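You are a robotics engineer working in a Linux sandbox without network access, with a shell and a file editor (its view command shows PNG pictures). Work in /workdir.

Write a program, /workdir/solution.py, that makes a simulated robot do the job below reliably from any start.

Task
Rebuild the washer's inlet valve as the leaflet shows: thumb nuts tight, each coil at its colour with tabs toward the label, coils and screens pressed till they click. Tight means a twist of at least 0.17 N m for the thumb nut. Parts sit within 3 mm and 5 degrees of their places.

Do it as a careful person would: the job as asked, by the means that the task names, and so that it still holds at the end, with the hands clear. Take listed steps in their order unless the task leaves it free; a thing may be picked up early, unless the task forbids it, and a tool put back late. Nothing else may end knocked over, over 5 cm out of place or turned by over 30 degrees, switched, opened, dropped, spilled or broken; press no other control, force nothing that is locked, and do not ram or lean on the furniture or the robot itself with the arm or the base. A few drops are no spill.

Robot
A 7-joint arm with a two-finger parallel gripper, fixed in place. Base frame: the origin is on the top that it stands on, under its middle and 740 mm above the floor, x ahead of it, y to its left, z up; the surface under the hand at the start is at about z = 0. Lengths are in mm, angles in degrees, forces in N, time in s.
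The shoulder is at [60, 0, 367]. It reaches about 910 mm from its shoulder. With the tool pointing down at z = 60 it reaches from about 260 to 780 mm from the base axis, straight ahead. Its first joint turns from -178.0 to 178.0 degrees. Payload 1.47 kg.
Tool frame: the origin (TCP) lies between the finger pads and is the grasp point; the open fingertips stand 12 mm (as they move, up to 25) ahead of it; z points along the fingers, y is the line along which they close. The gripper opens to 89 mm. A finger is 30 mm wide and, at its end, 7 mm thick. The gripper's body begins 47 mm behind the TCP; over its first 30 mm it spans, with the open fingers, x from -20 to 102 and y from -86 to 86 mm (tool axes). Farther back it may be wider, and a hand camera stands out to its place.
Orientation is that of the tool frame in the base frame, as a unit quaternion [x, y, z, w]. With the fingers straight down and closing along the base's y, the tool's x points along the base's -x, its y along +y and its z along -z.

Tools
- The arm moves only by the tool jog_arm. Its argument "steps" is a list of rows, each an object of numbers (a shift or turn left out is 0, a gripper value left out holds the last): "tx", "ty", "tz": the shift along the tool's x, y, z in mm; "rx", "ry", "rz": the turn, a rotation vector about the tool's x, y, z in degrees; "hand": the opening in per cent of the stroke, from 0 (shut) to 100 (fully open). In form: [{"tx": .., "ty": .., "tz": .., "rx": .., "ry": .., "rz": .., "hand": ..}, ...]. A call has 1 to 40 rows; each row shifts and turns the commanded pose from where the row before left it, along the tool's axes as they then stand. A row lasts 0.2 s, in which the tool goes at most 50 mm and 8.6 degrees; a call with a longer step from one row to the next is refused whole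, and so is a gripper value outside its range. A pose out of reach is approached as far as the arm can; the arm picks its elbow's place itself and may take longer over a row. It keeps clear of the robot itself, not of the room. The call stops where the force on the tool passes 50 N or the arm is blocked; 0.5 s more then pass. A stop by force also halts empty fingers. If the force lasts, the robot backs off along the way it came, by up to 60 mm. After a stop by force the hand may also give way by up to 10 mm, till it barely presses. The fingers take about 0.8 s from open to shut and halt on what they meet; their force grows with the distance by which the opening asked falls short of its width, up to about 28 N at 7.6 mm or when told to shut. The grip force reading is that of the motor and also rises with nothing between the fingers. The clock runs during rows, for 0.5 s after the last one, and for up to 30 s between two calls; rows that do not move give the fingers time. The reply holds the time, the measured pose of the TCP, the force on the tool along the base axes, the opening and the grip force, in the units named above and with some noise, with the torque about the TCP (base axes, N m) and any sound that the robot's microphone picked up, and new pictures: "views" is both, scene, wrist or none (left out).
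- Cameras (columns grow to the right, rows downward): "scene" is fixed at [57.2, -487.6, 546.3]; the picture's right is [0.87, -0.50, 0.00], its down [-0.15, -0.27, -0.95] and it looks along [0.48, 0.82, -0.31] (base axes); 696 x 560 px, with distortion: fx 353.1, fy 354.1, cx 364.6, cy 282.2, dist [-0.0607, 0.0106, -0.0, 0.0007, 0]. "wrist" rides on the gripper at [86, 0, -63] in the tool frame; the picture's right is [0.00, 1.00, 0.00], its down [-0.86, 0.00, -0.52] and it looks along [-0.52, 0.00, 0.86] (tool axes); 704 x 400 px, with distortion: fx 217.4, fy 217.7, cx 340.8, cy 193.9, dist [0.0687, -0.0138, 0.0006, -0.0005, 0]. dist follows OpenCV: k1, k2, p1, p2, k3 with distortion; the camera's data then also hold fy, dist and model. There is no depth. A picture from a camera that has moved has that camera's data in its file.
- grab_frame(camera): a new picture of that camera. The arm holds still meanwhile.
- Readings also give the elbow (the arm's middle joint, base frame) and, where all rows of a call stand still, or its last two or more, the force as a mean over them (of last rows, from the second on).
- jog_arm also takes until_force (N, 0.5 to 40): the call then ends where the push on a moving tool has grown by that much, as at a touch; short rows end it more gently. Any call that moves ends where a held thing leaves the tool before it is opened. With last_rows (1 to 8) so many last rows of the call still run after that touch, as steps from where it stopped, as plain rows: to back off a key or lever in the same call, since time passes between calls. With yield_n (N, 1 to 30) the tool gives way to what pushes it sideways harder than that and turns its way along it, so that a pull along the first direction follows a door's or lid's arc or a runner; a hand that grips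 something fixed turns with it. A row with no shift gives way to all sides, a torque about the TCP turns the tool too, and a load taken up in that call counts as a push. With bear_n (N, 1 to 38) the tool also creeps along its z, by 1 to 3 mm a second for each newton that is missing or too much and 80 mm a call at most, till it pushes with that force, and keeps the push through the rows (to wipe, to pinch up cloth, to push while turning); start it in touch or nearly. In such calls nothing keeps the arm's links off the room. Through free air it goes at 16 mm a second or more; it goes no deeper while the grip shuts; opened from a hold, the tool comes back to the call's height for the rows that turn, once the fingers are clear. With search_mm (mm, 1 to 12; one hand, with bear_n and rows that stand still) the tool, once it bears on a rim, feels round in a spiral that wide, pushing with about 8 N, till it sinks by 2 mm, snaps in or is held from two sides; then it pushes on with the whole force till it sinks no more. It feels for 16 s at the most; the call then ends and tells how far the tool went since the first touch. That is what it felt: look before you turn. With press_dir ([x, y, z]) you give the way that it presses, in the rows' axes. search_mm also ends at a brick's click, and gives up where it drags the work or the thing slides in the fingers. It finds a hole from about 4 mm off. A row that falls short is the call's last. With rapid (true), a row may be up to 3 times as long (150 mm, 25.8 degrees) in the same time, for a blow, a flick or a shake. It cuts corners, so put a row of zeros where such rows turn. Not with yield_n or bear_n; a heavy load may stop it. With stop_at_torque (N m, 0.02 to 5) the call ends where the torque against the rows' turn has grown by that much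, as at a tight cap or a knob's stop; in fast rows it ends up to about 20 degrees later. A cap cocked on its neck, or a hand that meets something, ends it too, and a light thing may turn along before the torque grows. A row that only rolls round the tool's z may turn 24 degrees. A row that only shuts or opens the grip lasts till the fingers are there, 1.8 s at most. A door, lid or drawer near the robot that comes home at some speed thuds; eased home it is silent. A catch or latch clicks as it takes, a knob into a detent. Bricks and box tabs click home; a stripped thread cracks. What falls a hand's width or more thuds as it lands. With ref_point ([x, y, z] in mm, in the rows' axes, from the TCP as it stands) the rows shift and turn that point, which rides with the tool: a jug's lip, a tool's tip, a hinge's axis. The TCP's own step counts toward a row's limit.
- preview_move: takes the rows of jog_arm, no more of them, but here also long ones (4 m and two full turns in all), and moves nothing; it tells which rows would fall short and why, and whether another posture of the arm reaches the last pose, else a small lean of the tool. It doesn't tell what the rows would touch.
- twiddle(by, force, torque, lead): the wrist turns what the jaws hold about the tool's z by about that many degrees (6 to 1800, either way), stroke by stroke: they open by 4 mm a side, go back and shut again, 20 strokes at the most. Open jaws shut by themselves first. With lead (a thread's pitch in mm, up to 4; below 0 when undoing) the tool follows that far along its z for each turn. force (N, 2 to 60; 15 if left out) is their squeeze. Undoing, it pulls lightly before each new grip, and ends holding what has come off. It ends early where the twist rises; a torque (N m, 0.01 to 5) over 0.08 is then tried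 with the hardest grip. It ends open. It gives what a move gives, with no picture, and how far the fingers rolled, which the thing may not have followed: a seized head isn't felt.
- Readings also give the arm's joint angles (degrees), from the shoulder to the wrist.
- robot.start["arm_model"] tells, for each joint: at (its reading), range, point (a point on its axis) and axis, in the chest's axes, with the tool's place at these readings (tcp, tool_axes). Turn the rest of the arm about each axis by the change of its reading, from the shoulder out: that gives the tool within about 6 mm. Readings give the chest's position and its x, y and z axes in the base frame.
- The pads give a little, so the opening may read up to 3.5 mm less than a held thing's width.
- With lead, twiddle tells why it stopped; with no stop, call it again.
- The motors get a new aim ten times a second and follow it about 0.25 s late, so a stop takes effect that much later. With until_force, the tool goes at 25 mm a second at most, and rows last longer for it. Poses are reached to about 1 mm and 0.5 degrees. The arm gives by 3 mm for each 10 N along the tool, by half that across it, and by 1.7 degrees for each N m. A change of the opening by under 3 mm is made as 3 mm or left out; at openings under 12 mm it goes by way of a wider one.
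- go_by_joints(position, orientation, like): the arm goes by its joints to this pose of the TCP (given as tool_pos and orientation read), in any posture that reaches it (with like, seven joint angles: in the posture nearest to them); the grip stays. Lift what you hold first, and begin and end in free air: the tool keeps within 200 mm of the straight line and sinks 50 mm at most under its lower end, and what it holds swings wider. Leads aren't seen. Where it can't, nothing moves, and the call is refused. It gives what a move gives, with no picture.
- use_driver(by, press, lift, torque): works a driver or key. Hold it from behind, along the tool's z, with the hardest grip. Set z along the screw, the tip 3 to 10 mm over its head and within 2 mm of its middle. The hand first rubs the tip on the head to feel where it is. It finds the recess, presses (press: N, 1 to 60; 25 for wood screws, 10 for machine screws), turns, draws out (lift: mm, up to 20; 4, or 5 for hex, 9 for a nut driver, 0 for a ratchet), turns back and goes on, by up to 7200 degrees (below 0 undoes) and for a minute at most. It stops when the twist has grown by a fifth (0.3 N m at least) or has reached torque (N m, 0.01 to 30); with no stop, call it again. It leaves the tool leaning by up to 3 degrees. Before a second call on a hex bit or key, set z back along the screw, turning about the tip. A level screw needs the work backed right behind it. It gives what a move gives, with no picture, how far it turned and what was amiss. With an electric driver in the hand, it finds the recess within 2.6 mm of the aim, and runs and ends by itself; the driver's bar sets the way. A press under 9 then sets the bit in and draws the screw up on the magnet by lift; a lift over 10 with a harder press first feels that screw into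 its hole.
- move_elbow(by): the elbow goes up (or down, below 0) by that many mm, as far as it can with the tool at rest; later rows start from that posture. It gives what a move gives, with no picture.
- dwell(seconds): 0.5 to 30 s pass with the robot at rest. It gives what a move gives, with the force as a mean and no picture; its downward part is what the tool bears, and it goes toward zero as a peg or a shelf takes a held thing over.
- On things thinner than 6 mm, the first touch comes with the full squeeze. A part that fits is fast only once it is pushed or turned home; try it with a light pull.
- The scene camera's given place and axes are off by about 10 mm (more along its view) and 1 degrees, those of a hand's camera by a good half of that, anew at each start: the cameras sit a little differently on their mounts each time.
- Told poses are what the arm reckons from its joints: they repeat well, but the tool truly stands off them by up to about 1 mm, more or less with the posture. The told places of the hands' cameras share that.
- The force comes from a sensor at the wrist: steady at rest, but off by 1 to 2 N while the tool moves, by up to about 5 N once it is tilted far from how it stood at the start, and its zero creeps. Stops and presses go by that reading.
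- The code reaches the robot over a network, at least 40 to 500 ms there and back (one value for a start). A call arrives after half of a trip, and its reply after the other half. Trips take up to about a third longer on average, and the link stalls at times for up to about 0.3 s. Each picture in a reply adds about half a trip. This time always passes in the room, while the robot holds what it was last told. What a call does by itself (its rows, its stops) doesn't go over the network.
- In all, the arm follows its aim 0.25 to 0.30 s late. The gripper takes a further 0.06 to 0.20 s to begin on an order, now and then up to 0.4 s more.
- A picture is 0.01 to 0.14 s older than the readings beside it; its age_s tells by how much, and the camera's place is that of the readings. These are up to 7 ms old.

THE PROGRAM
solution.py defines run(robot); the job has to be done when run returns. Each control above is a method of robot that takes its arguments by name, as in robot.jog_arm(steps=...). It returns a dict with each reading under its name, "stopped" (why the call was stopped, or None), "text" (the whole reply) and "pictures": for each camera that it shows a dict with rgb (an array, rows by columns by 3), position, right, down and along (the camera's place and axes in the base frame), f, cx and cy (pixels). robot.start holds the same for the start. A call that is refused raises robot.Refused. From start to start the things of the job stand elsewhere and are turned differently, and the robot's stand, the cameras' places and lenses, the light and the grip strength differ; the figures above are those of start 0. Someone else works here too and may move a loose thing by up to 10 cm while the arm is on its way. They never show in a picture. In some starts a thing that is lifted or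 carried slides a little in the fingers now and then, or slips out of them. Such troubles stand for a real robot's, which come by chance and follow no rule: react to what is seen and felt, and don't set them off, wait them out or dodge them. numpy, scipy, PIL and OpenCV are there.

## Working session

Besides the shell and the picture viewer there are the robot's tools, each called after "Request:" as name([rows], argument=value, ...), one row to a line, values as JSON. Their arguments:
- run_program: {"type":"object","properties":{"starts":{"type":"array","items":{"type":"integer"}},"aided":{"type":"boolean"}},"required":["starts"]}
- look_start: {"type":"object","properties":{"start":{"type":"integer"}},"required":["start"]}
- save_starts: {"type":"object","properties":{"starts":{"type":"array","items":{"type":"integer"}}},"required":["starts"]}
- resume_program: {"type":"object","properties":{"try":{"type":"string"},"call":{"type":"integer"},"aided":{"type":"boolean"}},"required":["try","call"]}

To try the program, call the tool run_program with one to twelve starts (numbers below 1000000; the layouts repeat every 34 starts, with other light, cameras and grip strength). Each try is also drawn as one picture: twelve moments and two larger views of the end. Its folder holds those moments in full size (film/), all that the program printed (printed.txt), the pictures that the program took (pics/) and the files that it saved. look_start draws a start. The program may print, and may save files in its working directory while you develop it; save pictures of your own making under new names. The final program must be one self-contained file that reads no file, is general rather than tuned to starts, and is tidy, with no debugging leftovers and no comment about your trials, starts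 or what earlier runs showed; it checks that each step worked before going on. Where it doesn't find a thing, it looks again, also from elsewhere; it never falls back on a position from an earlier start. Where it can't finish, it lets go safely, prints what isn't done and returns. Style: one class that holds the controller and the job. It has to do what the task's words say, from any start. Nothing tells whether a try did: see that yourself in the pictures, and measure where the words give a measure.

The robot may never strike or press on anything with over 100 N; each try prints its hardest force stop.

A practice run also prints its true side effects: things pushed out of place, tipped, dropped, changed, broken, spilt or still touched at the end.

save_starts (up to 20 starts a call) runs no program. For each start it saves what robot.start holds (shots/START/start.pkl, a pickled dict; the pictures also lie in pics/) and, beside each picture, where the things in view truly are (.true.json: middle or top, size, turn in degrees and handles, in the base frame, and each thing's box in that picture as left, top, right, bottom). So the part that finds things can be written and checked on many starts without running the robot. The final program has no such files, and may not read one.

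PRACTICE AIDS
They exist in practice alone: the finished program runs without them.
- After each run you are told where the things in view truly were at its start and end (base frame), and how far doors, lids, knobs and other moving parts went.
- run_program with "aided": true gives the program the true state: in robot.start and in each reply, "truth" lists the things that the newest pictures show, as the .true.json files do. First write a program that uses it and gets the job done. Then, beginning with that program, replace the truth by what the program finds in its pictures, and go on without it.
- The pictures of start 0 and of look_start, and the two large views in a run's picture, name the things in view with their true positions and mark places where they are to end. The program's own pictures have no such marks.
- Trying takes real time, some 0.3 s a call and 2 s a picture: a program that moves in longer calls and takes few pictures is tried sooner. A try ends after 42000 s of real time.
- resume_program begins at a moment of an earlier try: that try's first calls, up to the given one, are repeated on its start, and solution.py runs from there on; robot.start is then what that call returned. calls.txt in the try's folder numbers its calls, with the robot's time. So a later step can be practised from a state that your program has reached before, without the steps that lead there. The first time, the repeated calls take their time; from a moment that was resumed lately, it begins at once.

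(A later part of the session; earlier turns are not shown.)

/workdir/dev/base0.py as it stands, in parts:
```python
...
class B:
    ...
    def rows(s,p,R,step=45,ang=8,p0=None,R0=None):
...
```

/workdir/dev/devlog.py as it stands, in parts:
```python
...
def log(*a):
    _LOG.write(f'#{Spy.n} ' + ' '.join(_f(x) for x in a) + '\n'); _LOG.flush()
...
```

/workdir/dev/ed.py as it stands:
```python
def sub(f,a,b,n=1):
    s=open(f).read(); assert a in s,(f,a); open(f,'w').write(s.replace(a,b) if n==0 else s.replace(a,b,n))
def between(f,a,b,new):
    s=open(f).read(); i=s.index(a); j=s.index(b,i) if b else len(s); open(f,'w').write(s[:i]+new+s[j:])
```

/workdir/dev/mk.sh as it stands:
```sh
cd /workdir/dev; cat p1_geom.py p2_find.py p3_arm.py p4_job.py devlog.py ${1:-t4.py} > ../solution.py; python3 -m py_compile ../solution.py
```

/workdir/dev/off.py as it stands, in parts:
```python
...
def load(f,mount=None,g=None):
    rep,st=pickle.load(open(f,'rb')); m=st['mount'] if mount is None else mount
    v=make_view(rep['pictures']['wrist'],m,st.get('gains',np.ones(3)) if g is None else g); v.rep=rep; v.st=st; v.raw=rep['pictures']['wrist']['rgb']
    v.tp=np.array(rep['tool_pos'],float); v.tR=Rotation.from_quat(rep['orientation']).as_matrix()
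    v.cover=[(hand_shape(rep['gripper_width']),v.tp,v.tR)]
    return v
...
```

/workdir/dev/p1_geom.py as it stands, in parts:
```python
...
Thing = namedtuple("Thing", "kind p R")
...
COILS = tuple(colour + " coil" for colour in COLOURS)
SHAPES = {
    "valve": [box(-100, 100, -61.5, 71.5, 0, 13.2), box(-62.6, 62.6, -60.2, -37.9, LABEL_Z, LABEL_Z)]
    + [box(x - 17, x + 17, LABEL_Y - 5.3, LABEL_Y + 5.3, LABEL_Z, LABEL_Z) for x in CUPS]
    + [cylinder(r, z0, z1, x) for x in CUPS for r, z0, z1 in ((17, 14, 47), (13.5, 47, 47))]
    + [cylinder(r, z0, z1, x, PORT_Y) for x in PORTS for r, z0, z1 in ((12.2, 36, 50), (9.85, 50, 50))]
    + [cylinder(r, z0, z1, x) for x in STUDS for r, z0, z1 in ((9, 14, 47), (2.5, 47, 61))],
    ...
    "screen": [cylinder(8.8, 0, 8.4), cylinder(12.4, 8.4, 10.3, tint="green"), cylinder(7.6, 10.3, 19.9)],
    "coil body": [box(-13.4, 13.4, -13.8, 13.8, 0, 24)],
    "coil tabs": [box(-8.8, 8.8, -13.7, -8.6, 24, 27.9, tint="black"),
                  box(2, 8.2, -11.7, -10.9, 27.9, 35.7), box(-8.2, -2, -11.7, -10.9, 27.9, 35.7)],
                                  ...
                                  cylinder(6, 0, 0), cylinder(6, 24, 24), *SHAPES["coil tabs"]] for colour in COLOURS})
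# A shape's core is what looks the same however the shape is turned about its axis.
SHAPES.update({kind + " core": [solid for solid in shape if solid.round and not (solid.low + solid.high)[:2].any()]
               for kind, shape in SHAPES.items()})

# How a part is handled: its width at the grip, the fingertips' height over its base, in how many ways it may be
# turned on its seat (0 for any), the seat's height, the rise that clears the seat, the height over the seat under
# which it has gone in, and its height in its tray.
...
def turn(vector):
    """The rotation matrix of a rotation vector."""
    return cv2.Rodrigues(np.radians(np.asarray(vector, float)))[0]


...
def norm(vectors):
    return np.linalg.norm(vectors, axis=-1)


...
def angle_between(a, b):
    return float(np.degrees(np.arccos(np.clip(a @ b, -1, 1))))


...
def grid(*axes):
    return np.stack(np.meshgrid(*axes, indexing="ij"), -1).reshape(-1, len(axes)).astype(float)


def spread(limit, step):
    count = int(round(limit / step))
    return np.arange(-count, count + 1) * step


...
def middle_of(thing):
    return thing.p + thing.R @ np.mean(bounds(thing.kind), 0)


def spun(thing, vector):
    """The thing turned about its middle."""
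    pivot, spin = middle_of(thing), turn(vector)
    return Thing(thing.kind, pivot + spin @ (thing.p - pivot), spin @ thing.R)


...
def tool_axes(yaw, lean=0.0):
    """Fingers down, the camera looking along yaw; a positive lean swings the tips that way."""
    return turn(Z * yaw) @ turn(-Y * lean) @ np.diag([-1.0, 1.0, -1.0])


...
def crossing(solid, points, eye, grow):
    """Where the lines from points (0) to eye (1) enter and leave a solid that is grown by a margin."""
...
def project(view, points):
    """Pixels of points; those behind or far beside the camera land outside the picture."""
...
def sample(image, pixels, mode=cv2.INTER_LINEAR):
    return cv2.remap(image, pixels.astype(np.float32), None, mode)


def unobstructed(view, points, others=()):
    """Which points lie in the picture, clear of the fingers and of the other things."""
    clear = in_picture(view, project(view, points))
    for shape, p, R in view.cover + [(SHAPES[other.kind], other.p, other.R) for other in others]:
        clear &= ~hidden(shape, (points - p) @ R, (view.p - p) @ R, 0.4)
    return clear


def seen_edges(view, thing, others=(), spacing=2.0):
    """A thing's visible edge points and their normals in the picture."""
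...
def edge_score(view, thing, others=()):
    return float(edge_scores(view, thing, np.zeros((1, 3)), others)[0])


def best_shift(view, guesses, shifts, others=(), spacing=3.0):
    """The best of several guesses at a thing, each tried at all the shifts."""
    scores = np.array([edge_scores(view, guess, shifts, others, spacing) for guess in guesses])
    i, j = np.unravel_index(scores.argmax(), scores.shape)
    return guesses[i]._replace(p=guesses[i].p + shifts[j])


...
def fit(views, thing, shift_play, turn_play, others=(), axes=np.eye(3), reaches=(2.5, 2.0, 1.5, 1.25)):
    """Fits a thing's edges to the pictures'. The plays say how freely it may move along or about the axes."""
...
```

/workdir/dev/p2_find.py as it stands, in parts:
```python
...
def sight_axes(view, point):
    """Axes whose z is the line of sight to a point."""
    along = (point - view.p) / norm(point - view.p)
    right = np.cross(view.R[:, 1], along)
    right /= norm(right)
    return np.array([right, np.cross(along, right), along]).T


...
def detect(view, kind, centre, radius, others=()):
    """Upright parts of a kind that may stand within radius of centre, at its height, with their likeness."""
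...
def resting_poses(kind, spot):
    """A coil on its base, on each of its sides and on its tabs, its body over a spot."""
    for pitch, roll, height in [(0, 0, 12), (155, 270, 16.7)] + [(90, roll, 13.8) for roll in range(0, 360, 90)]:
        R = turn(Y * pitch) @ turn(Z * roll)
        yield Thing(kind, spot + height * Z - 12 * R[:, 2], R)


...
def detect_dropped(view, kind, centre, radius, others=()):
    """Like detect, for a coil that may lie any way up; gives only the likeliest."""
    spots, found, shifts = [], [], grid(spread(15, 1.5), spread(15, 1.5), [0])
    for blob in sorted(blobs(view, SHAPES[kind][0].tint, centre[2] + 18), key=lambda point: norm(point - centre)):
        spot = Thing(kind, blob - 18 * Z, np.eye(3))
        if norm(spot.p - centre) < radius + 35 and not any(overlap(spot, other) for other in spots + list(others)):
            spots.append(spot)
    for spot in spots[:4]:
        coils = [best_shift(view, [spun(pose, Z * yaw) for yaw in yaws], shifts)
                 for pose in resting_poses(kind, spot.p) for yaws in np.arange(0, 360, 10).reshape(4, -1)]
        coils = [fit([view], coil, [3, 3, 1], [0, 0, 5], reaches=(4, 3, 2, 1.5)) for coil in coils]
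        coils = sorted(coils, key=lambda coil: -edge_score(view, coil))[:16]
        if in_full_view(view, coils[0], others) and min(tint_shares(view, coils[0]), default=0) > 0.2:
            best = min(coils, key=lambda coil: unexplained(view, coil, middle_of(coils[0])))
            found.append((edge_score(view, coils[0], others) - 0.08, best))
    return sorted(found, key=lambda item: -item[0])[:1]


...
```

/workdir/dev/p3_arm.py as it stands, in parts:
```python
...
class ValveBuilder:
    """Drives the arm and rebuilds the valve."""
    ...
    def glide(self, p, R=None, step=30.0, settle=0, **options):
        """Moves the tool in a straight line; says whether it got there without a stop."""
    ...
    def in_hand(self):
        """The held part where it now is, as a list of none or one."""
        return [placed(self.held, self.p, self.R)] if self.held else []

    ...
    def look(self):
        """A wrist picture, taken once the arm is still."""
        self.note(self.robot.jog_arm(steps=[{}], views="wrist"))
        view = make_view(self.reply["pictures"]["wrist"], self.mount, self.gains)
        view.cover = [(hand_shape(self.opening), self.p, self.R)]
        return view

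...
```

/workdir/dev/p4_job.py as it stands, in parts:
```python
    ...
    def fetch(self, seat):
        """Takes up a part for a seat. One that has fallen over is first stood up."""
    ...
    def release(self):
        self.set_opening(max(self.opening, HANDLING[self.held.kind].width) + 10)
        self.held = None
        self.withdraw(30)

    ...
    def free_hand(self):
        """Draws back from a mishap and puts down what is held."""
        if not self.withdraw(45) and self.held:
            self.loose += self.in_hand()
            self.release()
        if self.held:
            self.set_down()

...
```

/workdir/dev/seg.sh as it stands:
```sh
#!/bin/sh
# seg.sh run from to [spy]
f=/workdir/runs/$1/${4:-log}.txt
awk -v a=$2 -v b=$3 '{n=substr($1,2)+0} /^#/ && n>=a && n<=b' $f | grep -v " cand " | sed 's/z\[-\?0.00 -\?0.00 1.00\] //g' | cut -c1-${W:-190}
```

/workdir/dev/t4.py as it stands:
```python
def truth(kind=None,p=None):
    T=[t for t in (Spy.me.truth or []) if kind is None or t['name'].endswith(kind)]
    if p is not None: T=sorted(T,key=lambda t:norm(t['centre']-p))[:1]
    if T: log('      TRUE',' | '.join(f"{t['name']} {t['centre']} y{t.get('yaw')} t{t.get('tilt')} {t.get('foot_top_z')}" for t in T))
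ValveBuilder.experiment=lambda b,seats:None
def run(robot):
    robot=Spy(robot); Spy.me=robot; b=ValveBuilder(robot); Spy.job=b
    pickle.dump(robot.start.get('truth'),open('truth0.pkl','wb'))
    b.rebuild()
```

```bash
cd /workdir/dev; cat > e1.py <<'E'
from ed import *
F='p2_find.py'
sub(F,'''            found.append((edge_score(view, coils[0], others) - 0.08, best))
''','''            if best.R[2, 2] > 0.5:
                found += detect(view, kind, np.r_[best.p[:2], centre[2]], 0, others)
            else:
                found.append((edge_score(view, coils[0], others) - 0.08, best))
''')
E
python3 e1.py; cp t4.py t7.py; cat >> t7.py <<'E'
def experiment(b,seats):
    rng=np.random.default_rng(int(b.valve.p[0]))
    for seat in [seats[6]]+seats[-3:]:
        try:
            b.fetch(seat)
            b.glide(b.aim_p-b.aim_R[:,2]*rng.uniform(10,50)+np.r_[rng.uniform(-8,8,2),0],turn(Z*rng.uniform(-40,40)*(0.3 if 'plate' in seat.kind else 1))@b.aim_R@turn(Y*(0 if 'plate' in seat.kind else -40)))
            b.missed+=b.in_hand(); b.release(); b.glide(b.aim_p+40*Z); b.look(); log('DROPPED'); truth(seat.kind)
        except Exception: log('EXP',traceback.format_exc()); b.free_hand()
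ValveBuilder.experiment=experiment
E
sh mk.sh t7.py; python3 - <<'E'
exec(open('/workdir/dev/p1_geom.py').read())
print(np.round(tool_axes(0,0)@turn(Y*-40),2), np.round(tool_axes(0,-40),2))
E
```

```text
[[-0.77  0.    0.64]
 [ 0.    1.    0.  ]
 [-0.64  0.   -0.77]] [[-0.77  0.   -0.64]
 [ 0.    1.    0.  ]
 [ 0.64  0.   -0.77]]
```

```bash
cd /workdir/dev; sed -i 's/else -40)))/else 50)))/' t7.py; sh mk.sh t7.py; rm -rf ../runs/00[1-8]_* ../runs/01[01]_*
```

```text
(no output)
```

Request:
run_program(starts=[102,111,121,122,123,124], aided=true)

```text
start 102: the program ran to its end; ended at 1097 s after 489 calls; force stops 0; side effects: none; picture: runs/018_start102/film.png
truly, at the start (base frame, mm): inlet valve body middle [487.0, 269.0, 21.0], turned -173.0 degrees; diaphragm middle [193.0, 231.0, 2.0], turned -2.0 degrees; guide tube middle [195.0, 286.0, 16.0], turned -2.0 degrees; diaphragm middle [248.0, 229.0, 2.0], turned -2.0 degrees; guide tube middle [250.0, 284.0, 16.0], turned -2.0 degrees; diaphragm middle [303.0, 227.0, 2.0], turned -2.0 degrees; guide tube middle [304.0, 282.0, 16.0], turned -2.0 degrees; retainer plate middle [736.0, 323.0, 8.0], turned -2.0 degrees; thumb nut middle [699.0, 269.0, 4.0], turned -2.0 degrees; thumb nut middle [769.0, 267.0, 4.0], turned -2.0 degrees; red coil middle [797.0, 211.0, 14.0], turned -2.0 degrees; yellow coil middle [668.0, 215.0, 14.0], turned -2.0 degrees; blue coil middle [733.0, 213.0, 14.0], turned -2.0 degrees; inlet screen middle [221.0, 340.0, 7.0], turned -2.0 degrees; inlet screen middle [281.0, 338.0, 7.0], turned -2.0 degrees; coil tray middle [734.0, 268.0, -3.0], turned -2.0 degrees
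truly, at the end (base frame, mm): inlet valve body middle [487.0, 269.0, 21.0], turned -173.0 degrees; guide tube middle [487.0, 274.0, 55.0], turned -26.0 degrees; guide tube middle [447.0, 269.0, 55.0], turned -25.0 degrees; guide tube middle [527.0, 279.0, 55.0], turned -24.0 degrees; retainer plate middle [488.0, 274.0, 42.0], turned 7.0 degrees; thumb nut middle [566.0, 284.0, 48.0], turned -18.0 degrees; thumb nut middle [760.0, 246.0, 7.0], turned 19.0 degrees; red coil middle [795.0, 231.0, 9.0], turned -82.0 degrees; yellow coil middle [683.0, 223.0, 9.0], turned -82.0 degrees; blue coil middle [733.0, 208.0, 9.0], turned -82.0 degrees; inlet screen middle [221.0, 340.0, 7.0], turned -2.0 degrees; inlet screen middle [281.0, 338.0, 7.0], turned -2.0 degrees; coil tray middle [734.0, 268.0, -3.0], turned -2.0 degrees; small red t-shirt middle [630.0, 511.0, 21.0], its own corners (two of the hem, then the upper outer ends) [[620.0, 543.0, -1.0], [613.0, 518.0, -8.0], [543.0, 455.0, -8.0], [731.0, 535.0, -8.0]], the middle of its top edge [646.0, 467.0, -8.0], 22% lying open
Trouble: something is in the way to the thumb nut.
Trouble: something is in the way to the thumb nut.
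Trouble: something is in the way to the thumb nut.
Trouble: the thumb nut isn't in the fingers.
Trouble: the thumb nut isn't where it was.
Trouble: the thumb nut isn't in the fingers.
Trouble: the thumb nut isn't where it was.
Trouble: the thumb nut isn't where it was.
Not done, as the thumb nut can't be fitted. Still to be fitted: thumb nut, screen, screen, red coil, yellow coil, blue coil.

start 111: the program ran to its end; ended at 1773 s after 799 calls; force stops 0; side effects: none; picture: runs/018_start111/film.png
truly, at the start (base frame, mm): inlet valve body middle [526.0, 147.0, 22.0], turned -27.0 degrees; diaphragm middle [232.0, 184.0, 3.0], turned -14.0 degrees; guide tube middle [246.0, 238.0, 16.0], turned -14.0 degrees; diaphragm middle [285.0, 171.0, 3.0], turned -14.0 degrees; guide tube middle [299.0, 224.0, 16.0], turned -14.0 degrees; diaphragm middle [339.0, 157.0, 3.0], turned -14.0 degrees; guide tube middle [352.0, 210.0, 16.0], turned -14.0 degrees; retainer plate middle [782.0, 157.0, 8.0], turned -14.0 degrees; thumb nut middle [735.0, 113.0, 5.0], turned -14.0 degrees; thumb nut middle [803.0, 95.0, 5.0], turned -14.0 degrees; red coil middle [818.0, 35.0, 14.0], turned -14.0 degrees; yellow coil middle [692.0, 67.0, 14.0], turned -14.0 degrees; blue coil middle [755.0, 51.0, 14.0], turned -14.0 degrees; inlet screen middle [284.0, 285.0, 8.0], turned -14.0 degrees; inlet screen middle [342.0, 270.0, 8.0], turned -14.0 degrees; diaphragm tray middle [299.0, 224.0, -4.0], turned -14.0 degrees
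truly, at the end (base frame, mm): inlet valve body middle [526.0, 147.0, 22.0], turned -27.0 degrees; guide tube middle [523.0, 142.0, 55.0], turned -71.0 degrees; guide tube middle [559.0, 124.0, 55.0], turned -41.0 degrees; retainer plate middle [525.0, 143.0, 42.0], turned -27.0 degrees; thumb nut middle [452.0, 178.0, 49.0], turned -34.0 degrees; thumb nut middle [595.0, 106.0, 49.0], turned -28.0 degrees; red coil middle [488.0, 161.0, 65.0], turned -28.0 degrees; yellow coil middle [699.0, 72.0, 10.0], turned -133.0 degrees; blue coil middle [565.0, 24.0, 5.0], turned -69.0 degrees; inlet screen middle [575.0, 175.0, 46.0], turned -42.0 degrees; coil tray middle [769.0, 104.0, -2.0], turned -14.0 degrees; small red t-shirt middle [720.0, 363.0, 22.0], its own corners (two of the hem, then the upper outer ends) [[717.0, 397.0, 0.0], [704.0, 374.0, -8.0], [622.0, 328.0, -8.0], [824.0, 365.0, -7.0]], the middle of its top edge [726.0, 317.0, -7.0], 22% lying open; diaphragm tray middle [299.0, 224.0, -4.0], turned -14.0 degrees
Trouble: the thumb nut isn't where it was.
Not done: a screen is on its seat, but didn't click or come tight.
Trouble: the red coil isn't where it was.
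Trouble: the yellow coil isn't where it was.
Trouble: the yellow coil isn't where it was.
Trouble: the yellow coil isn't where it was.
Trouble: the yellow coil isn't where it was.
Trouble: the yellow coil isn't where it was.
Trouble: the yellow coil isn't where it was.
Trouble: the yellow coil isn't where it was.
Trouble: the yellow coil isn't where it was.
Not done, as the yellow coil can't be fitted. Still to be fitted: yellow coil, blue coil.

start 121: the program ran to its end; ended at 1230 s after 585 calls; force stops 0; side effects: none; picture: runs/018_start121/film.png
truly, at the start (base frame, mm): inlet valve body middle [512.0, -87.0, 22.0], turned -160.0 degrees; diaphragm middle [268.0, 72.0, 3.0], turned -40.0 degrees; guide tube middle [303.0, 114.0, 16.0], turned -40.0 degrees; diaphragm middle [310.0, 36.0, 3.0], turned -40.0 degrees; guide tube middle [345.0, 79.0, 16.0], turned -40.0 degrees; diaphragm middle [352.0, 1.0, 3.0], turned -40.0 degrees; guide tube middle [388.0, 43.0, 16.0], turned -40.0 degrees; retainer plate middle [758.0, -180.0, 8.0], turned -35.0 degrees; thumb nut middle [698.0, -205.0, 5.0], turned -35.0 degrees; thumb nut middle [755.0, -246.0, 5.0], turned -35.0 degrees; red coil middle [748.0, -308.0, 14.0], turned -35.0 degrees; yellow coil middle [642.0, -233.0, 14.0], turned -35.0 degrees; blue coil middle [695.0, -270.0, 14.0], turned -35.0 degrees; inlet screen middle [358.0, 140.0, 8.0], turned -40.0 degrees; inlet screen middle [404.0, 101.0, 8.0], turned -40.0 degrees; coil tray middle [727.0, -225.0, -2.0], turned -35.0 degrees
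truly, at the end (base frame, mm): inlet valve body middle [512.0, -87.0, 22.0], turned -160.0 degrees; guide tube middle [472.0, -96.0, 55.0], turned -81.0 degrees; guide tube middle [511.0, -83.0, 55.0], turned -50.0 degrees; guide tube middle [548.0, -70.0, 55.0], turned -50.0 degrees; retainer plate middle [511.0, -84.0, 42.0], turned 20.0 degrees; thumb nut middle [586.0, -56.0, 49.0], turned -37.0 degrees; thumb nut middle [435.0, -109.0, 49.0], turned -32.0 degrees; red coil middle [700.0, -208.0, 14.0], turned 119.0 degrees; yellow coil middle [642.0, -233.0, 14.0], turned -35.0 degrees; blue coil middle [695.0, -270.0, 14.0], turned -35.0 degrees; inlet screen middle [498.0, -142.0, 45.0], turned -50.0 degrees; inlet screen middle [558.0, -121.0, 45.0], turned -80.0 degrees; coil tray middle [727.0, -225.0, -2.0], turned -35.0 degrees; small red t-shirt middle [785.0, 21.0, 22.0], its own corners (two of the hem, then the upper outer ends) [[797.0, 53.0, 0.0], [775.0, 37.0, -7.0], [682.0, 32.0, -8.0], [879.0, -22.0, -7.0]], the middle of its top edge [770.0, -23.0, -7.0], 22% lying open
Trouble: the red coil isn't where it was.
Trouble: the red coil isn't where it was.
Trouble: the red coil isn't where it was.
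Trouble: the red coil isn't where it was.
Trouble: the red coil isn't where it was.
Trouble: the red coil isn't where it was.
Trouble: the red coil isn't where it was.
Trouble: the red coil isn't where it was.
Not done, as the red coil can't be fitted. Still to be fitted: red coil, yellow coil, blue coil.

start 122: the program ran to its end; ended at 1856 s after 952 calls; force stops 0; side effects: none; picture: runs/018_start122/film.png
truly, at the start (base frame, mm): inlet valve body middle [330.0, -390.0, 30.0], turned 105.0 degrees; diaphragm middle [352.0, -686.0, 11.0], turned 92.0 degrees; guide tube middle [297.0, -689.0, 25.0], turned 92.0 degrees; diaphragm middle [350.0, -632.0, 11.0], turned 92.0 degrees; guide tube middle [295.0, -634.0, 25.0], turned 92.0 degrees; diaphragm middle [347.0, -577.0, 11.0], turned 92.0 degrees; guide tube middle [292.0, -579.0, 25.0], turned 92.0 degrees; retainer plate middle [219.0, -152.0, 17.0], turned 92.0 degrees; thumb nut middle [275.0, -184.0, 13.0], turned 92.0 degrees; thumb nut middle [272.0, -114.0, 13.0], turned 92.0 degrees; red coil middle [326.0, -82.0, 23.0], turned 92.0 degrees; yellow coil middle [332.0, -212.0, 23.0], turned 92.0 degrees; blue coil middle [329.0, -147.0, 23.0], turned 92.0 degrees; inlet screen middle [241.0, -666.0, 16.0], turned 92.0 degrees; inlet screen middle [238.0, -606.0, 16.0], turned 92.0 degrees; coil tray middle [274.0, -149.0, 6.0], turned 92.0 degrees
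truly, at the end (base frame, mm): inlet valve body middle [330.0, -390.0, 30.0], turned 105.0 degrees; guide tube middle [325.0, -351.0, 64.0], turned 108.0 degrees; guide tube middle [334.0, -389.0, 64.0], turned 107.0 degrees; guide tube middle [345.0, -428.0, 64.0], turned 107.0 degrees; retainer plate middle [335.0, -390.0, 51.0], turned 105.0 degrees; thumb nut middle [355.0, -466.0, 57.0], turned 26.0 degrees; thumb nut middle [314.0, -312.0, 57.0], turned 53.0 degrees; red coil middle [344.0, -196.0, 19.0], turned 90.0 degrees; yellow coil middle [312.0, -222.0, 18.0], turned -154.0 degrees; blue coil middle [312.0, -153.0, 18.0], turned 149.0 degrees; inlet screen middle [276.0, -371.0, 53.0], turned 109.0 degrees; inlet screen middle [293.0, -433.0, 53.0], turned 106.0 degrees; coil tray middle [274.0, -149.0, 6.0], turned 92.0 degrees; small red t-shirt middle [40.0, -271.0, 30.0], its own corners (two of the hem, then the upper outer ends) [[8.0, -284.0, 8.0], [34.0, -289.0, 1.0], [102.0, -354.0, 1.0], [8.0, -172.0, 1.0]], the middle of its top edge [83.0, -252.0, 1.0], 22% lying open
Trouble: the thumb nut isn't in the fingers.
Trouble: the hand can't get at the red coil.
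Trouble: the hand can't get at the red coil.
Trouble: the hand can't get at the red coil.
Trouble: the red coil isn't where it was.
Trouble: the red coil can't be taken up the right way round.
Trouble: the hand can't get at the red coil.
Trouble: the red coil can't be taken up the right way round.
Trouble: the hand can't get at the red coil.
Not done, as the red coil can't be fitted. Still to be fitted: red coil, yellow coil, blue coil.

start 123: the program ran to its end; ended at 1591 s after 746 calls; force stops 1, the hardest at 50 N; side effects: none; picture: runs/018_start123/film.png
truly, at the start (base frame, mm): inlet valve body middle [481.0, -132.0, 29.0], turned -145.0 degrees; diaphragm middle [246.0, 53.0, 10.0], turned -38.0 degrees; guide tube middle [279.0, 97.0, 23.0], turned -38.0 degrees; diaphragm middle [289.0, 19.0, 10.0], turned -38.0 degrees; guide tube middle [323.0, 63.0, 23.0], turned -38.0 degrees; diaphragm middle [333.0, -14.0, 10.0], turned -38.0 degrees; guide tube middle [366.0, 29.0, 23.0], turned -38.0 degrees; retainer plate middle [740.0, -190.0, 15.0], turned -38.0 degrees; thumb nut middle [679.0, -212.0, 12.0], turned -38.0 degrees; thumb nut middle [734.0, -255.0, 12.0], turned -38.0 degrees; red coil middle [724.0, -317.0, 21.0], turned -38.0 degrees; yellow coil middle [621.0, -238.0, 21.0], turned -38.0 degrees; blue coil middle [673.0, -277.0, 21.0], turned -38.0 degrees; inlet screen middle [333.0, 125.0, 15.0], turned -38.0 degrees; inlet screen middle [380.0, 88.0, 15.0], turned -38.0 degrees; inlet valve leaflet middle [476.0, 232.0, 131.0], turned -39.0 degrees
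truly, at the end (base frame, mm): inlet valve body middle [480.0, -128.0, 29.0], turned -142.0 degrees; guide tube middle [446.0, -149.0, 62.0], turned -60.0 degrees; guide tube middle [477.0, -125.0, 62.0], turned -90.0 degrees; guide tube middle [509.0, -100.0, 62.0], turned -62.0 degrees; retainer plate middle [477.0, -125.0, 49.0], turned 38.0 degrees; thumb nut middle [540.0, -75.0, 55.0], turned -53.0 degrees; thumb nut middle [413.0, -173.0, 56.0], turned 85.0 degrees; red coil middle [509.0, -100.0, 72.0], turned -142.0 degrees; yellow coil middle [477.0, -125.0, 72.0], turned -143.0 degrees; blue coil middle [446.0, -149.0, 72.0], turned -141.0 degrees; inlet screen middle [483.0, -185.0, 52.0], turned -30.0 degrees; inlet screen middle [534.0, -146.0, 52.0], turned -28.0 degrees; diaphragm tray middle [323.0, 63.0, 3.0], turned -38.0 degrees; coil tray middle [706.0, -234.0, 5.0], turned -38.0 degrees; inlet valve leaflet middle [476.0, 232.0, 131.0], turned -39.0 degrees; small red t-shirt middle [765.0, 24.0, 29.0], its own corners (two of the hem, then the upper outer ends) [[775.0, 56.0, 7.0], [754.0, 40.0, -1.0], [661.0, 30.0, -1.0], [860.0, -16.0, 0.0]], the middle of its top edge [751.0, -21.0, 0.0], 22% lying open
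Trouble: the thumb nut isn't where it was.
Trouble: the thumb nut isn't in the fingers.
Trouble: the thumb nut isn't in the fingers.
Trouble: the yellow coil isn't where it was.
Trouble: the yellow coil isn't in the fingers.
Trouble: the yellow coil doesn't come free.

start 124: the program ran to its end; ended at 1449 s after 616 calls; force stops 0; side effects: none; picture: runs/018_start124/film.png
truly, at the start (base frame, mm): inlet valve body middle [349.0, -424.0, 28.0], turned 87.0 degrees; diaphragm middle [343.0, -702.0, 9.0], turned 91.0 degrees; guide tube middle [288.0, -703.0, 23.0], turned 91.0 degrees; diaphragm middle [342.0, -647.0, 9.0], turned 91.0 degrees; guide tube middle [287.0, -648.0, 23.0], turned 91.0 degrees; diaphragm middle [341.0, -592.0, 9.0], turned 91.0 degrees; guide tube middle [286.0, -593.0, 23.0], turned 91.0 degrees; retainer plate middle [224.0, -161.0, 15.0], turned 87.0 degrees; thumb nut middle [277.0, -199.0, 11.0], turned 87.0 degrees; thumb nut middle [280.0, -129.0, 11.0], turned 87.0 degrees; red coil middle [337.0, -102.0, 21.0], turned 87.0 degrees; yellow coil middle [330.0, -231.0, 21.0], turned 87.0 degrees; blue coil middle [333.0, -167.0, 21.0], turned 87.0 degrees; inlet screen middle [233.0, -679.0, 14.0], turned 91.0 degrees; inlet screen middle [232.0, -619.0, 14.0], turned 91.0 degrees; small red t-shirt middle [42.0, -279.0, 28.0], its own corners (two of the hem, then the upper outer ends) [[10.0, -290.0, 6.0], [36.0, -297.0, -1.0], [102.0, -364.0, -1.0], [13.0, -179.0, -1.0]], the middle of its top edge [85.0, -261.0, -1.0], 22% lying open
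truly, at the end (base frame, mm): inlet valve body middle [348.0, -424.0, 28.0], turned 87.0 degrees; guide tube middle [356.0, -384.0, 62.0], turned 118.0 degrees; retainer plate middle [354.0, -425.0, 49.0], turned 87.0 degrees; thumb nut middle [358.0, -344.0, 55.0], turned 8.0 degrees; red coil middle [337.0, -102.0, 14.0], turned -155.0 degrees; yellow coil middle [308.0, -233.0, 16.0], turned 168.0 degrees; blue coil middle [330.0, -197.0, 21.0], turned 87.0 degrees; inlet screen middle [304.0, -389.0, 51.0], turned 115.0 degrees; coil tray middle [278.0, -164.0, 4.0], turned 87.0 degrees; small red t-shirt middle [42.0, -279.0, 28.0], its own corners (two of the hem, then the upper outer ends) [[10.0, -290.0, 6.0], [36.0, -297.0, -1.0], [102.0, -364.0, -1.0], [13.0, -179.0, -1.0]], the middle of its top edge [85.0, -261.0, -1.0], 22% lying open
Trouble: the thumb nut isn't where it was.
Trouble: the red coil isn't where it was.
Trouble: the red coil isn't where it was.
Trouble: the red coil isn't where it was.
Trouble: the red coil isn't where it was.
Trouble: the red coil isn't where it was.
Trouble: the red coil isn't where it was.
Trouble: the red coil isn't where it was.
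Trouble: the red coil isn't where it was.
Not done, as the red coil can't be fitted. Still to be fitted: red coil, yellow coil, blue coil.
```

```bash
cd /workdir/runs; for s in 102 111 121 122 123 124; do echo "== $s"; grep -A1 DROPPED 018_start$s/log.txt | grep TRUE | cut -c1-100; grep -E "^Runtime|^Lookup" 018_start$s/log.txt | head -4; done; grep -h " press " 018_start*/log.txt | cut -c1-90; grep -E "sight .*coil|cand.*red" 018_start121/log.txt | cut -c1-100 | head -24
```

```text
== 102
#77       TRUE retainer plate [717.0, 330.0, 8.0] y-4.0 t0 [4.0, 12.0]
#101       TRUE red coil [784.0, 229.0, 9.0] y-157.0 t90 [-4.0, 23.0]
#120       TRUE yellow coil [683.0, 222.0, 9.0] y-163.0 t90 [-4.0, 23.0]
#139       TRUE blue coil [732.0, 208.0, 9.0] y-140.0 t90 [-4.0, 23.0]
RuntimeError: the thumb nut can't be fitted
== 111
#77       TRUE retainer plate [774.0, 157.0, 8.0] y-21.0 t0 [4.0, 12.0]
#103       TRUE red coil [798.0, 45.0, 10.0] y-132.0 t90 [-4.0, 23.0]
#121       TRUE yellow coil [699.0, 72.0, 10.0] y-132.0 t90 [-4.0, 23.0]
#140       TRUE blue coil [749.0, 50.0, 10.0] y-128.0 t90 [-4.0, 23.0]
RuntimeError: the yellow coil can't be fitted
== 121
#77       TRUE retainer plate [751.0, -181.0, 8.0] y-37.0 t0 [4.0, 12.0]
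#95       TRUE red coil [732.0, -302.0, 10.0] y-140.0 t90 [-4.0, 23.0]
RuntimeError: the yellow coil isn't where it was
RuntimeError: the blue coil isn't where it was
RuntimeError: the red coil can't be fitted
== 122
#77       TRUE retainer plate [219.0, -160.0, 17.0] y90.0 t0 [13.0, 21.0]
#103       TRUE yellow coil [313.0, -219.0, 18.0] y150.0 t90 [5.0, 32.0]
#127       TRUE blue coil [312.0, -153.0, 18.0] y114.0 t90 [5.0, 32.0]
RuntimeError: the red coil isn't where it was
RuntimeError: the red coil can't be fitted
== 123
#79       TRUE retainer plate [737.0, -194.0, 15.0] y-45.0 t0 [11.0, 19.0]
#114       TRUE yellow coil [629.0, -223.0, 17.0] y-132.0 t90 [3.0, 30.0]
RuntimeError: the red coil isn't in the fingers
RuntimeError: the blue coil isn't where it was
== 124
#77       TRUE retainer plate [215.0, -162.0, 15.0] y93.0 t0 [11.0, 19.0]
#95       TRUE red coil [318.0, -124.0, 16.0] y126.0 t90 [3.0, 30.0]
#113       TRUE yellow coil [308.0, -233.0, 16.0] y72.0 t90 [3.0, 30.0]
RuntimeError: the blue coil isn't where it was
RuntimeError: the red coil can't be fitted
#499 press 20 [2.97 1.22 1.08] (-1.40, -0.80, 3.10) None
#500 press 30 [4.07 0.72 -0.02] (-0.20, -0.50, 2.80) snap
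#653 press 20 [-1.44 -0.32 1.64] (-0.70, -0.40, 2.80) None
#654 press 30 [-1.04 -0.02 0.34] (-1.50, -0.40, 3.90) snap
#415 press 20 [0.38 -0.03 0.34] (-0.70, 0.10, 0.20) snap
#451 press 20 [-0.12 -0.33 0.44] (-0.20, 0.80, 1.90) snap
#441 press 20 [0.55 -0.80 1.69] (-1.40, 1.20, 3.30) None
#442 press 30 [0.15 -1.00 -0.71] (-0.80, -0.90, 0.30) snap
#478 press 20 [0.21 -0.60 0.49] (-1.10, 0.00, 1.90) snap
#479 press 20 [0.94 -0.06 1.43] (-1.50, 0.40, 3.80) None
#480 press 30 [1.34 -0.06 0.13] (-1.60, 0.40, 5.60) snap
#516 press 20 [0.43 0.14 0.13] (-1.40, 0.60, 2.90) snap
#551 press 20 [1.34 0.09 1.79] (0.20, -0.30, 2.80) None
#552 press 30 [1.34 -0.01 0.59] (0.10, -0.30, 2.50) snap
#704 press 20 [0.60 0.43 1.79] (-0.60, 0.00, 3.30) None
#705 press 30 [1.00 0.13 0.39] (0.20, -0.10, 4.10) snap
#740 press 20 [-0.24 -0.08 0.69] (-0.20, 0.30, 0.60) snap
#423 press 20 [-0.45 -0.45 0.49] (-0.50, 0.10, -0.50) snap
#459 press 20 [0.47 -2.08 1.49] (0.20, -0.50, 0.90) None
#460 press 30 [-0.23 -2.78 -0.31] (-3.90, 0.80, 8.30) snap
#59    cand 0.65 <red coil [748.20 -308.33 -3.53] t0 yaw-35.3>
#83 sight 0.64 <red coil [747.95 -308.25 -3.53] t0 yaw-35.4> False
#110 sight 0.17 <yellow coil [625.87 -223.11 -3.53] t0 yaw-114.4> False
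#118 sight 0.16 <blue coil [682.29 -261.27 -3.53] t0 yaw-36.9> False
#458    cand 0.62 <red coil [750.32 -304.16 10.33] t90 yaw-112.7>
#463 sight 0.60 <red coil [749.72 -304.21 10.24] t90 yaw-64.3> False
#469 sight 0.60 <red coil [749.98 -303.47 10.26] t90 yaw-119.4> False
#475 sight 0.66 <red coil [749.19 -303.96 10.11] t90 yaw123.9> False
#499    cand 0.55 <red coil [700.06 -208.12 -3.53] t0 yaw115.8>
#505 sight 0.17 <red coil [692.50 -195.05 -3.53] t0 yaw29.0> False
#510    cand 0.54 <red coil [700.22 -208.07 -3.53] t0 yaw115.7>
#516 sight 0.18 <red coil [692.39 -195.25 -3.53] t0 yaw28.8> False
#521    cand 0.54 <red coil [700.26 -208.30 -3.53] t0 yaw116.2>
#527 sight 0.18 <red coil [689.87 -192.36 -3.53] t0 yaw126.4> False
#532    cand 0.55 <red coil [700.30 -208.14 -3.53] t0 yaw118.0>
#538 sight 0.16 <red coil [692.25 -194.33 -3.53] t0 yaw118.1> False
#543    cand 0.56 <red coil [700.45 -208.36 -3.53] t0 yaw116.4>
#549 sight 0.17 <red coil [692.36 -195.08 -3.53] t0 yaw28.8> False
#554    cand 0.53 <red coil [700.36 -208.45 -3.53] t0 yaw116.5>
#560 sight 0.16 <red coil [689.92 -192.76 -3.53] t0 yaw125.7> False
#565    cand 0.55 <red coil [700.21 -208.48 -3.53] t0 yaw116.4>
#571 sight 0.17 <red coil [689.95 -192.56 -3.53] t0 yaw126.1> False
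#576    cand 0.55 <red coil [700.58 -208.25 -3.53] t0 yaw116.6>
#582 sight 0.16 <red coil [690.10 -192.08 -3.53] t0 yaw125.2> False
```

```bash
cd /workdir/dev; W=150 ./seg.sh 018_start111 446 466; W=230 ./seg.sh 018_start111 452 466 spy | sed 's/T\[[^]]*\]//'; echo; grep -E "sight |cand.*red|TROUBLE|set down|grip" ../runs/018_start122/log.txt | awk '{n=substr($1,2)+0} n>482' | cut -c1-110 | head -50
```

```text
#446 twiddle the twist at the wrist rose to the torque asked for 84.00 [0.11 -0.17 -5.60] None
#449 seat thumb nut 0.61 (1.00) 0.87 1.12
#449       TRUE thumb nut [595.0, 106.0, 49.0] y-28.0 t0 [40.0, 57.0]
#449 ===== screen -32.00 212.94
#449 grip [342.57 270.35 32.19] -176.28 [0.00 0.00 -1.00]
#455 sight 0.81 <screen [342.31 269.99 -3.17] t0 yaw-0.0> False
#457 sighted <screen [342.57 269.94 -3.22] t0 yaw-0.0>
#457       TRUE inlet screen [342.0, 270.0, 8.0] y-14.0 t0 [-4.0, 19.0]
#459 sighted <screen [342.58 269.90 -3.14] t0 yaw-0.0>
#459       TRUE inlet screen [342.0, 270.0, 8.0] y-14.0 t0 [-4.0, 19.0]
#462 touched <screen [342.66 269.90 -3.46] t0 yaw-0.0>
#452 1161.4 jog_arm n=1 hand=36 -> [342.3, 270.8, 142.3] F[-0.2, -0.1, -0.3]  w32.0 g0.1  
#453 None preview_move n=8 tz=110.0 -> None FNone TNone wNone gNone  {'every row is in reach': ''}
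#454 1162.9 jog_arm n=4 tz=65.0 -> [342.4, 270.5, 77.2] F[0.1, -0.1, -0.3]  w32.0 g0.1  
#455 1163.8 jog_arm views=wrist n=1 -> [342.4, 270.6, 77.6] F[0.1, 0.0, -0.3]  w32.0 g0.0  
#456 1165.7 jog_arm until_force=5 n=6 tx=-0.28 ty=0.34 tz=27.0 -> [342.3, 270.0, 51.0] F[0.0, -0.1, -0.1]  w32.0 g0.1  
#457 1166.6 jog_arm views=wrist n=1 -> [342.3, 270.0, 50.9] F[-0.1, -0.1, -0.1]  w32.0 g0.1  
#458 1168.2 jog_arm until_force=5 n=4 tx=0.26 ty=0.06 tz=15.55 -> [343.2, 270.2, 35.2] F[-0.2, -0.1, -0.1]  w32.0 g0.0  
#459 1169.1 jog_arm views=wrist n=1 -> [342.9, 269.8, 35.0] F[-0.3, -0.3, -0.1]  w32.0 g0.1  
#460 1170.1 jog_arm until_force=5 n=1 tx=0.01 ty=0.05 tz=-0.08 -> [343.0, 269.9, 35.0] F[-0.3, -0.2, -0.1]  w32.0 g0.0  
#461 1171.1 jog_arm n=1 hand=24 -> [343.0, 269.8, 35.0] F[-0.2, -0.3, -0.2]  w21.2 g0.0  
#462 1173.5 jog_arm until_force=3 n=10 tz=7.0 -> [342.8, 269.6, 31.9] F[-0.2, -0.4, 0.4]  w21.2 g0.1 stopped in row 9: force 
#463 1174.7 jog_arm n=1 hand=8 -> [342.8, 269.7, 32.2] F[-0.1, 0.0, 0.0]  w15.5 g23.5  
#464 1176.2 jog_arm until_force=7 n=4 tz=-20.0 -> [342.7, 269.9, 51.4] F[0.0, 0.0, -0.5]  w15.5 g23.6  
#465 1177.5 jog_arm n=3 tz=-89.93 -> [342.8, 269.7, 142.1] F[0.3, 0.2, -0.2]  w15.5 g23.9  
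#466 1179.5 go_by_joints p=[519.11 203.01 141.83] -> [519.7, 202.6, 141.8] F[0.2, -0.3, -0.1]  w15.5 g23.4   J[24.3, 22.3, -0.6, 121.4, 0.7, 36.0, -13.7]

#489 sight 0.57 <red coil [326.69 -72.64 19.33] t90 yaw1.0> False
#489 grip [327.11 -96.57 48.87] -269.00 [-0.01 0.37 -0.93]
#495 sight 0.64 <red coil [326.37 -77.14 19.05] t90 yaw64.4> False
#495 grip [326.49 -101.07 48.59] -269.70 [-0.00 0.37 -0.93]
#501 sight 0.61 <red coil [326.49 -78.02 18.57] t90 yaw-54.9> False
#512 set down <red coil [331.56 -212.66 41.99] t10 yaw-179.7>
#518    cand 0.64 <red coil [353.45 -198.43 32.44] t155 yaw-171.5>
#518 TROUBLE the hand can't get at the red coil
#522    cand 0.62 <red coil [353.34 -198.48 32.58] t155 yaw-169.5>
#522 grip [354.47 -204.56 53.54] -259.52 [-0.01 0.03 -1.00]
#527 sight 0.55 <red coil [356.12 -223.12 8.13] t90 yaw3.0> False
#527 grip [354.68 -195.68 27.94] -266.99 [0.03 -0.61 -0.79]
#534 sight 0.44 <red coil [353.41 -199.28 22.00] t155 yaw-169.8> False
#534 TROUBLE the hand can't get at the red coil
#539    cand 0.69 <red coil [353.32 -198.37 32.69] t155 yaw-170.4>
#539 grip [356.81 -219.08 49.41] -260.44 [-0.08 0.49 -0.87]
#545 sight 0.47 <red coil [354.50 -208.78 22.88] t155 yaw10.4> False
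#545 TROUBLE the hand can't get at the red coil
#550    cand 0.46 <red coil [366.35 -208.64 18.78] t90 yaw106.5>
#550 grip [343.39 -215.43 48.32] 16.47 [0.36 0.11 -0.93]
#555 sight 0.65 <red coil [352.99 -198.86 32.53] t155 yaw-170.7> False
#555 grip [352.22 -194.15 51.95] -260.70 [0.05 -0.30 -0.95]
#561 sight 0.38 <red coil [352.46 -195.18 22.62] t155 yaw-168.4> False
#561 TROUBLE the red coil isn't where it was
#566    cand 0.71 <red coil [353.35 -198.47 32.61] t155 yaw-170.8>
#566 grip [352.59 -193.76 52.04] -260.80 [0.05 -0.31 -0.95]
#571 sight 0.40 <red coil [352.43 -195.54 22.69] t155 yaw-168.5> False
#582 set down <red coil [353.26 -195.69 17.72] t115 yaw90.1>
#858    cand 0.58 <red coil [363.11 -195.73 19.06] t90 yaw89.4>
#858 grip [339.18 -195.49 48.60] -0.56 [0.37 -0.00 -0.93]
#863 sight 0.63 <red coil [346.34 -182.96 19.50] t90 yaw138.4> False
#863 grip [346.63 -202.67 50.41] -269.15 [-0.00 0.24 -0.97]
#869 sight 0.67 <red coil [338.11 -196.85 19.40] t90 yaw-89.7> False
#869 grip [362.04 -196.72 48.94] -179.69 [-0.37 -0.00 -0.93]
#875 sight 0.75 <red coil [362.69 -196.23 19.48] t90 yaw179.5> False
#875 grip [338.76 -196.17 49.02] -0.14 [0.37 -0.00 -0.93]
#881 sight 0.62 <red coil [343.23 -182.13 20.27] t90 yaw102.5> False
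#881 grip [345.02 -195.12 52.11] -262.15 [-0.00 0.03 -1.00]
#887 sight 0.57 <red coil [338.39 -196.73 19.89] t90 yaw-89.9> False
#887 TROUBLE the red coil can't be taken up the right way round
#892    cand 0.56 <red coil [362.17 -195.35 18.45] t90 yaw90.8>
#892 grip [338.24 -195.68 47.99] 0.79 [0.37 0.01 -0.93]
#897 sight 0.65 <red coil [347.76 -182.93 18.73] t90 yaw88.9> False
#897 TROUBLE the hand can't get at the red coil
#902    cand 0.57 <red coil [362.44 -195.14 18.55] t90 yaw91.1>
#902 grip [338.51 -195.61 48.09] 1.12 [0.37 0.01 -0.93]
#907 sight 0.59 <red coil [345.81 -182.87 19.01] t90 yaw139.5> False
#907 grip [347.03 -204.68 49.31] -266.81 [-0.02 0.31 -0.95]
#913 sight 0.67 <red coil [338.24 -196.60 19.04] t90 yaw-90.2> False
#913 grip [362.17 -196.71 48.58] -180.25 [-0.37 0.00 -0.93]
```

```bash
cd /workdir/dev; W=150 ./seg.sh 018_start111 467 506 | grep -v TRUE; python3 - <<'E'
from ed import *
between('p1_geom.py','''SHAPES.update({kind + " core"''','\n# How a part is handled','''SHAPES.update({kind + " core": [solid for solid in shape
                                if solid.round and solid.high[2] and not (solid.low + solid.high)[:2].any()]
               for kind, shape in SHAPES.items()})
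''')
sub('p1_geom.py',"what looks the same however","what looks the same from above however")
E
cat > fall.py <<'E'
exec(open('/workdir/dev/off.py').read())
from multiprocessing import Pool
def work(r):
    out=[]; seen={}
    for f in sorted(glob.glob(r+'/v*.pkl')):
        rep,st=pickle.load(open(f,'rb'))
        for t in rep['truth'] or []:
            if t['name'] in COILS and t['tilt']>60 and st['valve'] and t['foot_top_z'][0]<st['valve'][1][2]+8 and not st['held']:
                c=np.array(t['centre']); v=load(f); rng=norm(c-v.p); key=(t['name'],tuple((c/4).round()),tuple((v.p/40).round()))
                if not 115<rng<300 or key in seen or not unobstructed(v,c+grid(*[spread(10,10)]*3)).all(): continue
                seen[key]=1
                if sum(k[:2]==key[:2] for k in seen)>7: continue
                spot=np.r_[c[:2]+[3,-2],st['valve'][1][2]+5]; shifts=grid(spread(15,1.5),spread(15,1.5),[0])
                coils=[best_shift(v,[spun(pose,Z*yaw) for yaw in yaws],shifts) for pose in resting_poses(t['name'],spot) for yaws in np.arange(0,360,10).reshape(4,-1)]
                coils=[fit([v],coil,[3,3,1],[0,0,5],reaches=(4,3,2,1.5)) for coil in coils]
                out.append((f,t,rng,[tuple(k) for k in coils]))
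    return out
R=sum(Pool(2).map(work,sorted(glob.glob('/workdir/runs/018_*'))+['/workdir/runs/017_start102']),[])
pickle.dump(R,open('fall.pkl','wb')); print(len(R))
E
time python3 fall.py
```

```text
#468 held (0.35, [-0.06 -0.05 -0.00], [-0.00 -0.01 0.00]) (0.34, [-2.45 -0.04 2.04], [0.00 0.62 -0.00]) 0.35
#468 valve 0.56 [-0.50 -0.14 -0.00] 0.24
#470 held (0.27, [-0.14 0.03 0.00], [-0.00 0.01 -0.00]) (0.35, [5.10 0.00 2.04], [0.00 -15.78 0.00]) 0.24
#470 valve 0.55 [0.27 -0.47 -0.00] -0.05
#472 lower [0.62 -0.00 1.01] (-0.20, 0.10, 0.30) None
#472 height 1.01
#482 valve 0.67 [-0.39 0.71 -0.00] 0.15
#488 valve 0.68 [-0.21 -0.51 -0.00] -0.30
#494 valve 0.70 [0.28 0.84 -0.00] 0.62
#497 valve 0.52 [0.78 0.41 -0.00] -1.44
#499 press 20 [2.97 1.22 1.08] (-1.40, -0.80, 3.10) None
#500 press 30 [4.07 0.72 -0.02] (-0.20, -0.50, 2.80) snap
#504 seat screen 0.75 (0.94) 1.48 0.97
#504 ===== screen 32.00 215.53
#504 grip [285.25 284.70 32.19] -148.36 [0.00 0.00 -1.00]
127
real	1m33.327s
user	3m2.059s
sys	0m0.523s
```

```bash
cd /workdir/dev; cat ../runs/01[78]_*/log.txt | grep -E "^#[0-9]+ valve" | tr -d '[]' | awk '{b=int($3*20)/20; n[b]++; s[b]+=$4*$4+$5*$5; y[b]+=$7*$7} END{for(b in n) printf "%.2f n=%d shift %.2f yaw %.2f\n", b,n[b],sqrt(s[b]/n[b]),sqrt(y[b]/n[b])}' | sort
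cat > fall2.py <<'E'
exec(open('/workdir/dev/off.py').read())
R=pickle.load(open('fall.pkl','rb')); out=[]
def labels_of(view,thing,points,faces):
    o=(points-thing.p)@thing.R; e=(view.p-thing.p)@thing.R
    spans=[crossing(s,o,e,0.01*i) for i,s in enumerate(SHAPES[thing.kind])]
    L=np.array([np.zeros(len(points))]+[b*(a<b) for a,b in spans]); lab=L.argmax(0)
    if faces:
        hit=o+(e-o)*L.max(0)[:,None]; lab=lab*3+(np.abs((hit-12*Z)/[13.4,13.8,12]).argmax(1))*(lab==1)
    return lab
for f,t,rng,coils in R:
    v=load(f); coils=sorted([Thing(*c) for c in coils],key=lambda c:-edge_score(v,c)); c0=middle_of(coils[0])
    P=v.p+2*(c0+grid(spread(32,1),spread(32,1),[0])@sight_axes(v,c0).T-v.p); P=P[unobstructed(v,P)]; col=sample(v.rgb,project(v,P)[None])[0]
    chroma=col/(col.sum(1)[:,None]+30); rows=[]
    for c in coils:
        n=len(seen_edges(v,c)[0]); e=edge_score(v,c); tb=c._replace(kind='coil tabs'); bd=[c._replace(kind='coil body')]
        row=[norm(middle_of(c)-t['centre']),abs(angle_between(c.R[:,2],Z)-t['tilt']),e,n,edge_score(v,tb,bd),len(seen_edges(v,tb,bd)[0])]
        for faces in (0,1):
            lab=labels_of(v,c,P,faces)
            for x in (col,chroma):
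                row+=[sum(norm(x[lab==i]-np.median(x[lab==i],0)).sum() for i in set(lab)),sum(((x[lab==i]-x[lab==i].mean(0))**2).sum() for i in set(lab))]
        rows.append(row)
    out.append((f[-19:],rng,t['tilt'],np.array(rows)))
pickle.dump(out,open('fall2.pkl','wb'))
E
python3 fall2.py; cat > fall3.py <<'E'
import pickle,numpy as np
O=pickle.load(open('fall2.pkl','rb'))
def ev(name,f):
    ok=np.array([(lambda r:r[0]<4.2 and r[1]<20)(A[np.argmax(f(A))]) for _,_,_,A in O]); near=np.array([o[1]<200 for o in O])
    print(name,ok[near].sum(),near.sum(),ok[~near].sum(),(~near).sum()); return ok
ev('oracle',lambda A:-A[:,0]-A[:,1])
ev('edge',lambda A:A[:,2]); ev('edge sum',lambda A:(A[:,2]-.25)*A[:,3]); ev('tabs',lambda A:2*A[:,2]+A[:,4])
for i,n in enumerate('rgb1 rgb2 chr1 chr2 Frgb1 Frgb2 Fchr1 Fchr2'.split()):
    ev(n,lambda A:-A[:,6+i])
    for w in (.3,1): ev(f'   +{w}',lambda A:-np.log(A[:,6+i])+w*(A[:,2]-.25)*A[:,3]/A[0,3])
E
python3 fall3.py
```

```text
0.50 n=7 shift 0.74 yaw 0.62
0.55 n=14 shift 0.45 yaw 0.24
0.60 n=39 shift 0.58 yaw 0.13
0.65 n=84 shift 0.42 yaw 0.13
0.70 n=156 shift 0.38 yaw 0.14
0.75 n=72 shift 0.57 yaw 0.28
0.80 n=18 shift 0.40 yaw 0.12
oracle 66 67 59 60
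edge 64 67 42 60
edge sum 65 67 53 60
tabs 61 67 30 60
rgb1 18 67 43 60
   +0.3 62 67 55 60
   +1 64 67 54 60
rgb2 19 67 45 60
   +0.3 47 67 54 60
   +1 64 67 55 60
chr1 43 67 50 60
   +0.3 65 67 57 60
   +1 66 67 55 60
chr2 48 67 48 60
   +0.3 64 67 54 60
   +1 65 67 56 60
Frgb1 31 67 39 60
   +0.3 60 67 50 60
   +1 65 67 55 60
Frgb2 29 67 33 60
   +0.3 54 67 44 60
   +1 65 67 50 60
Fchr1 51 67 52 60
   +0.3 65 67 57 60
   +1 65 67 55 60
Fchr2 51 67 50 60
   +0.3 62 67 54 60
   +1 65 67 55 60
```

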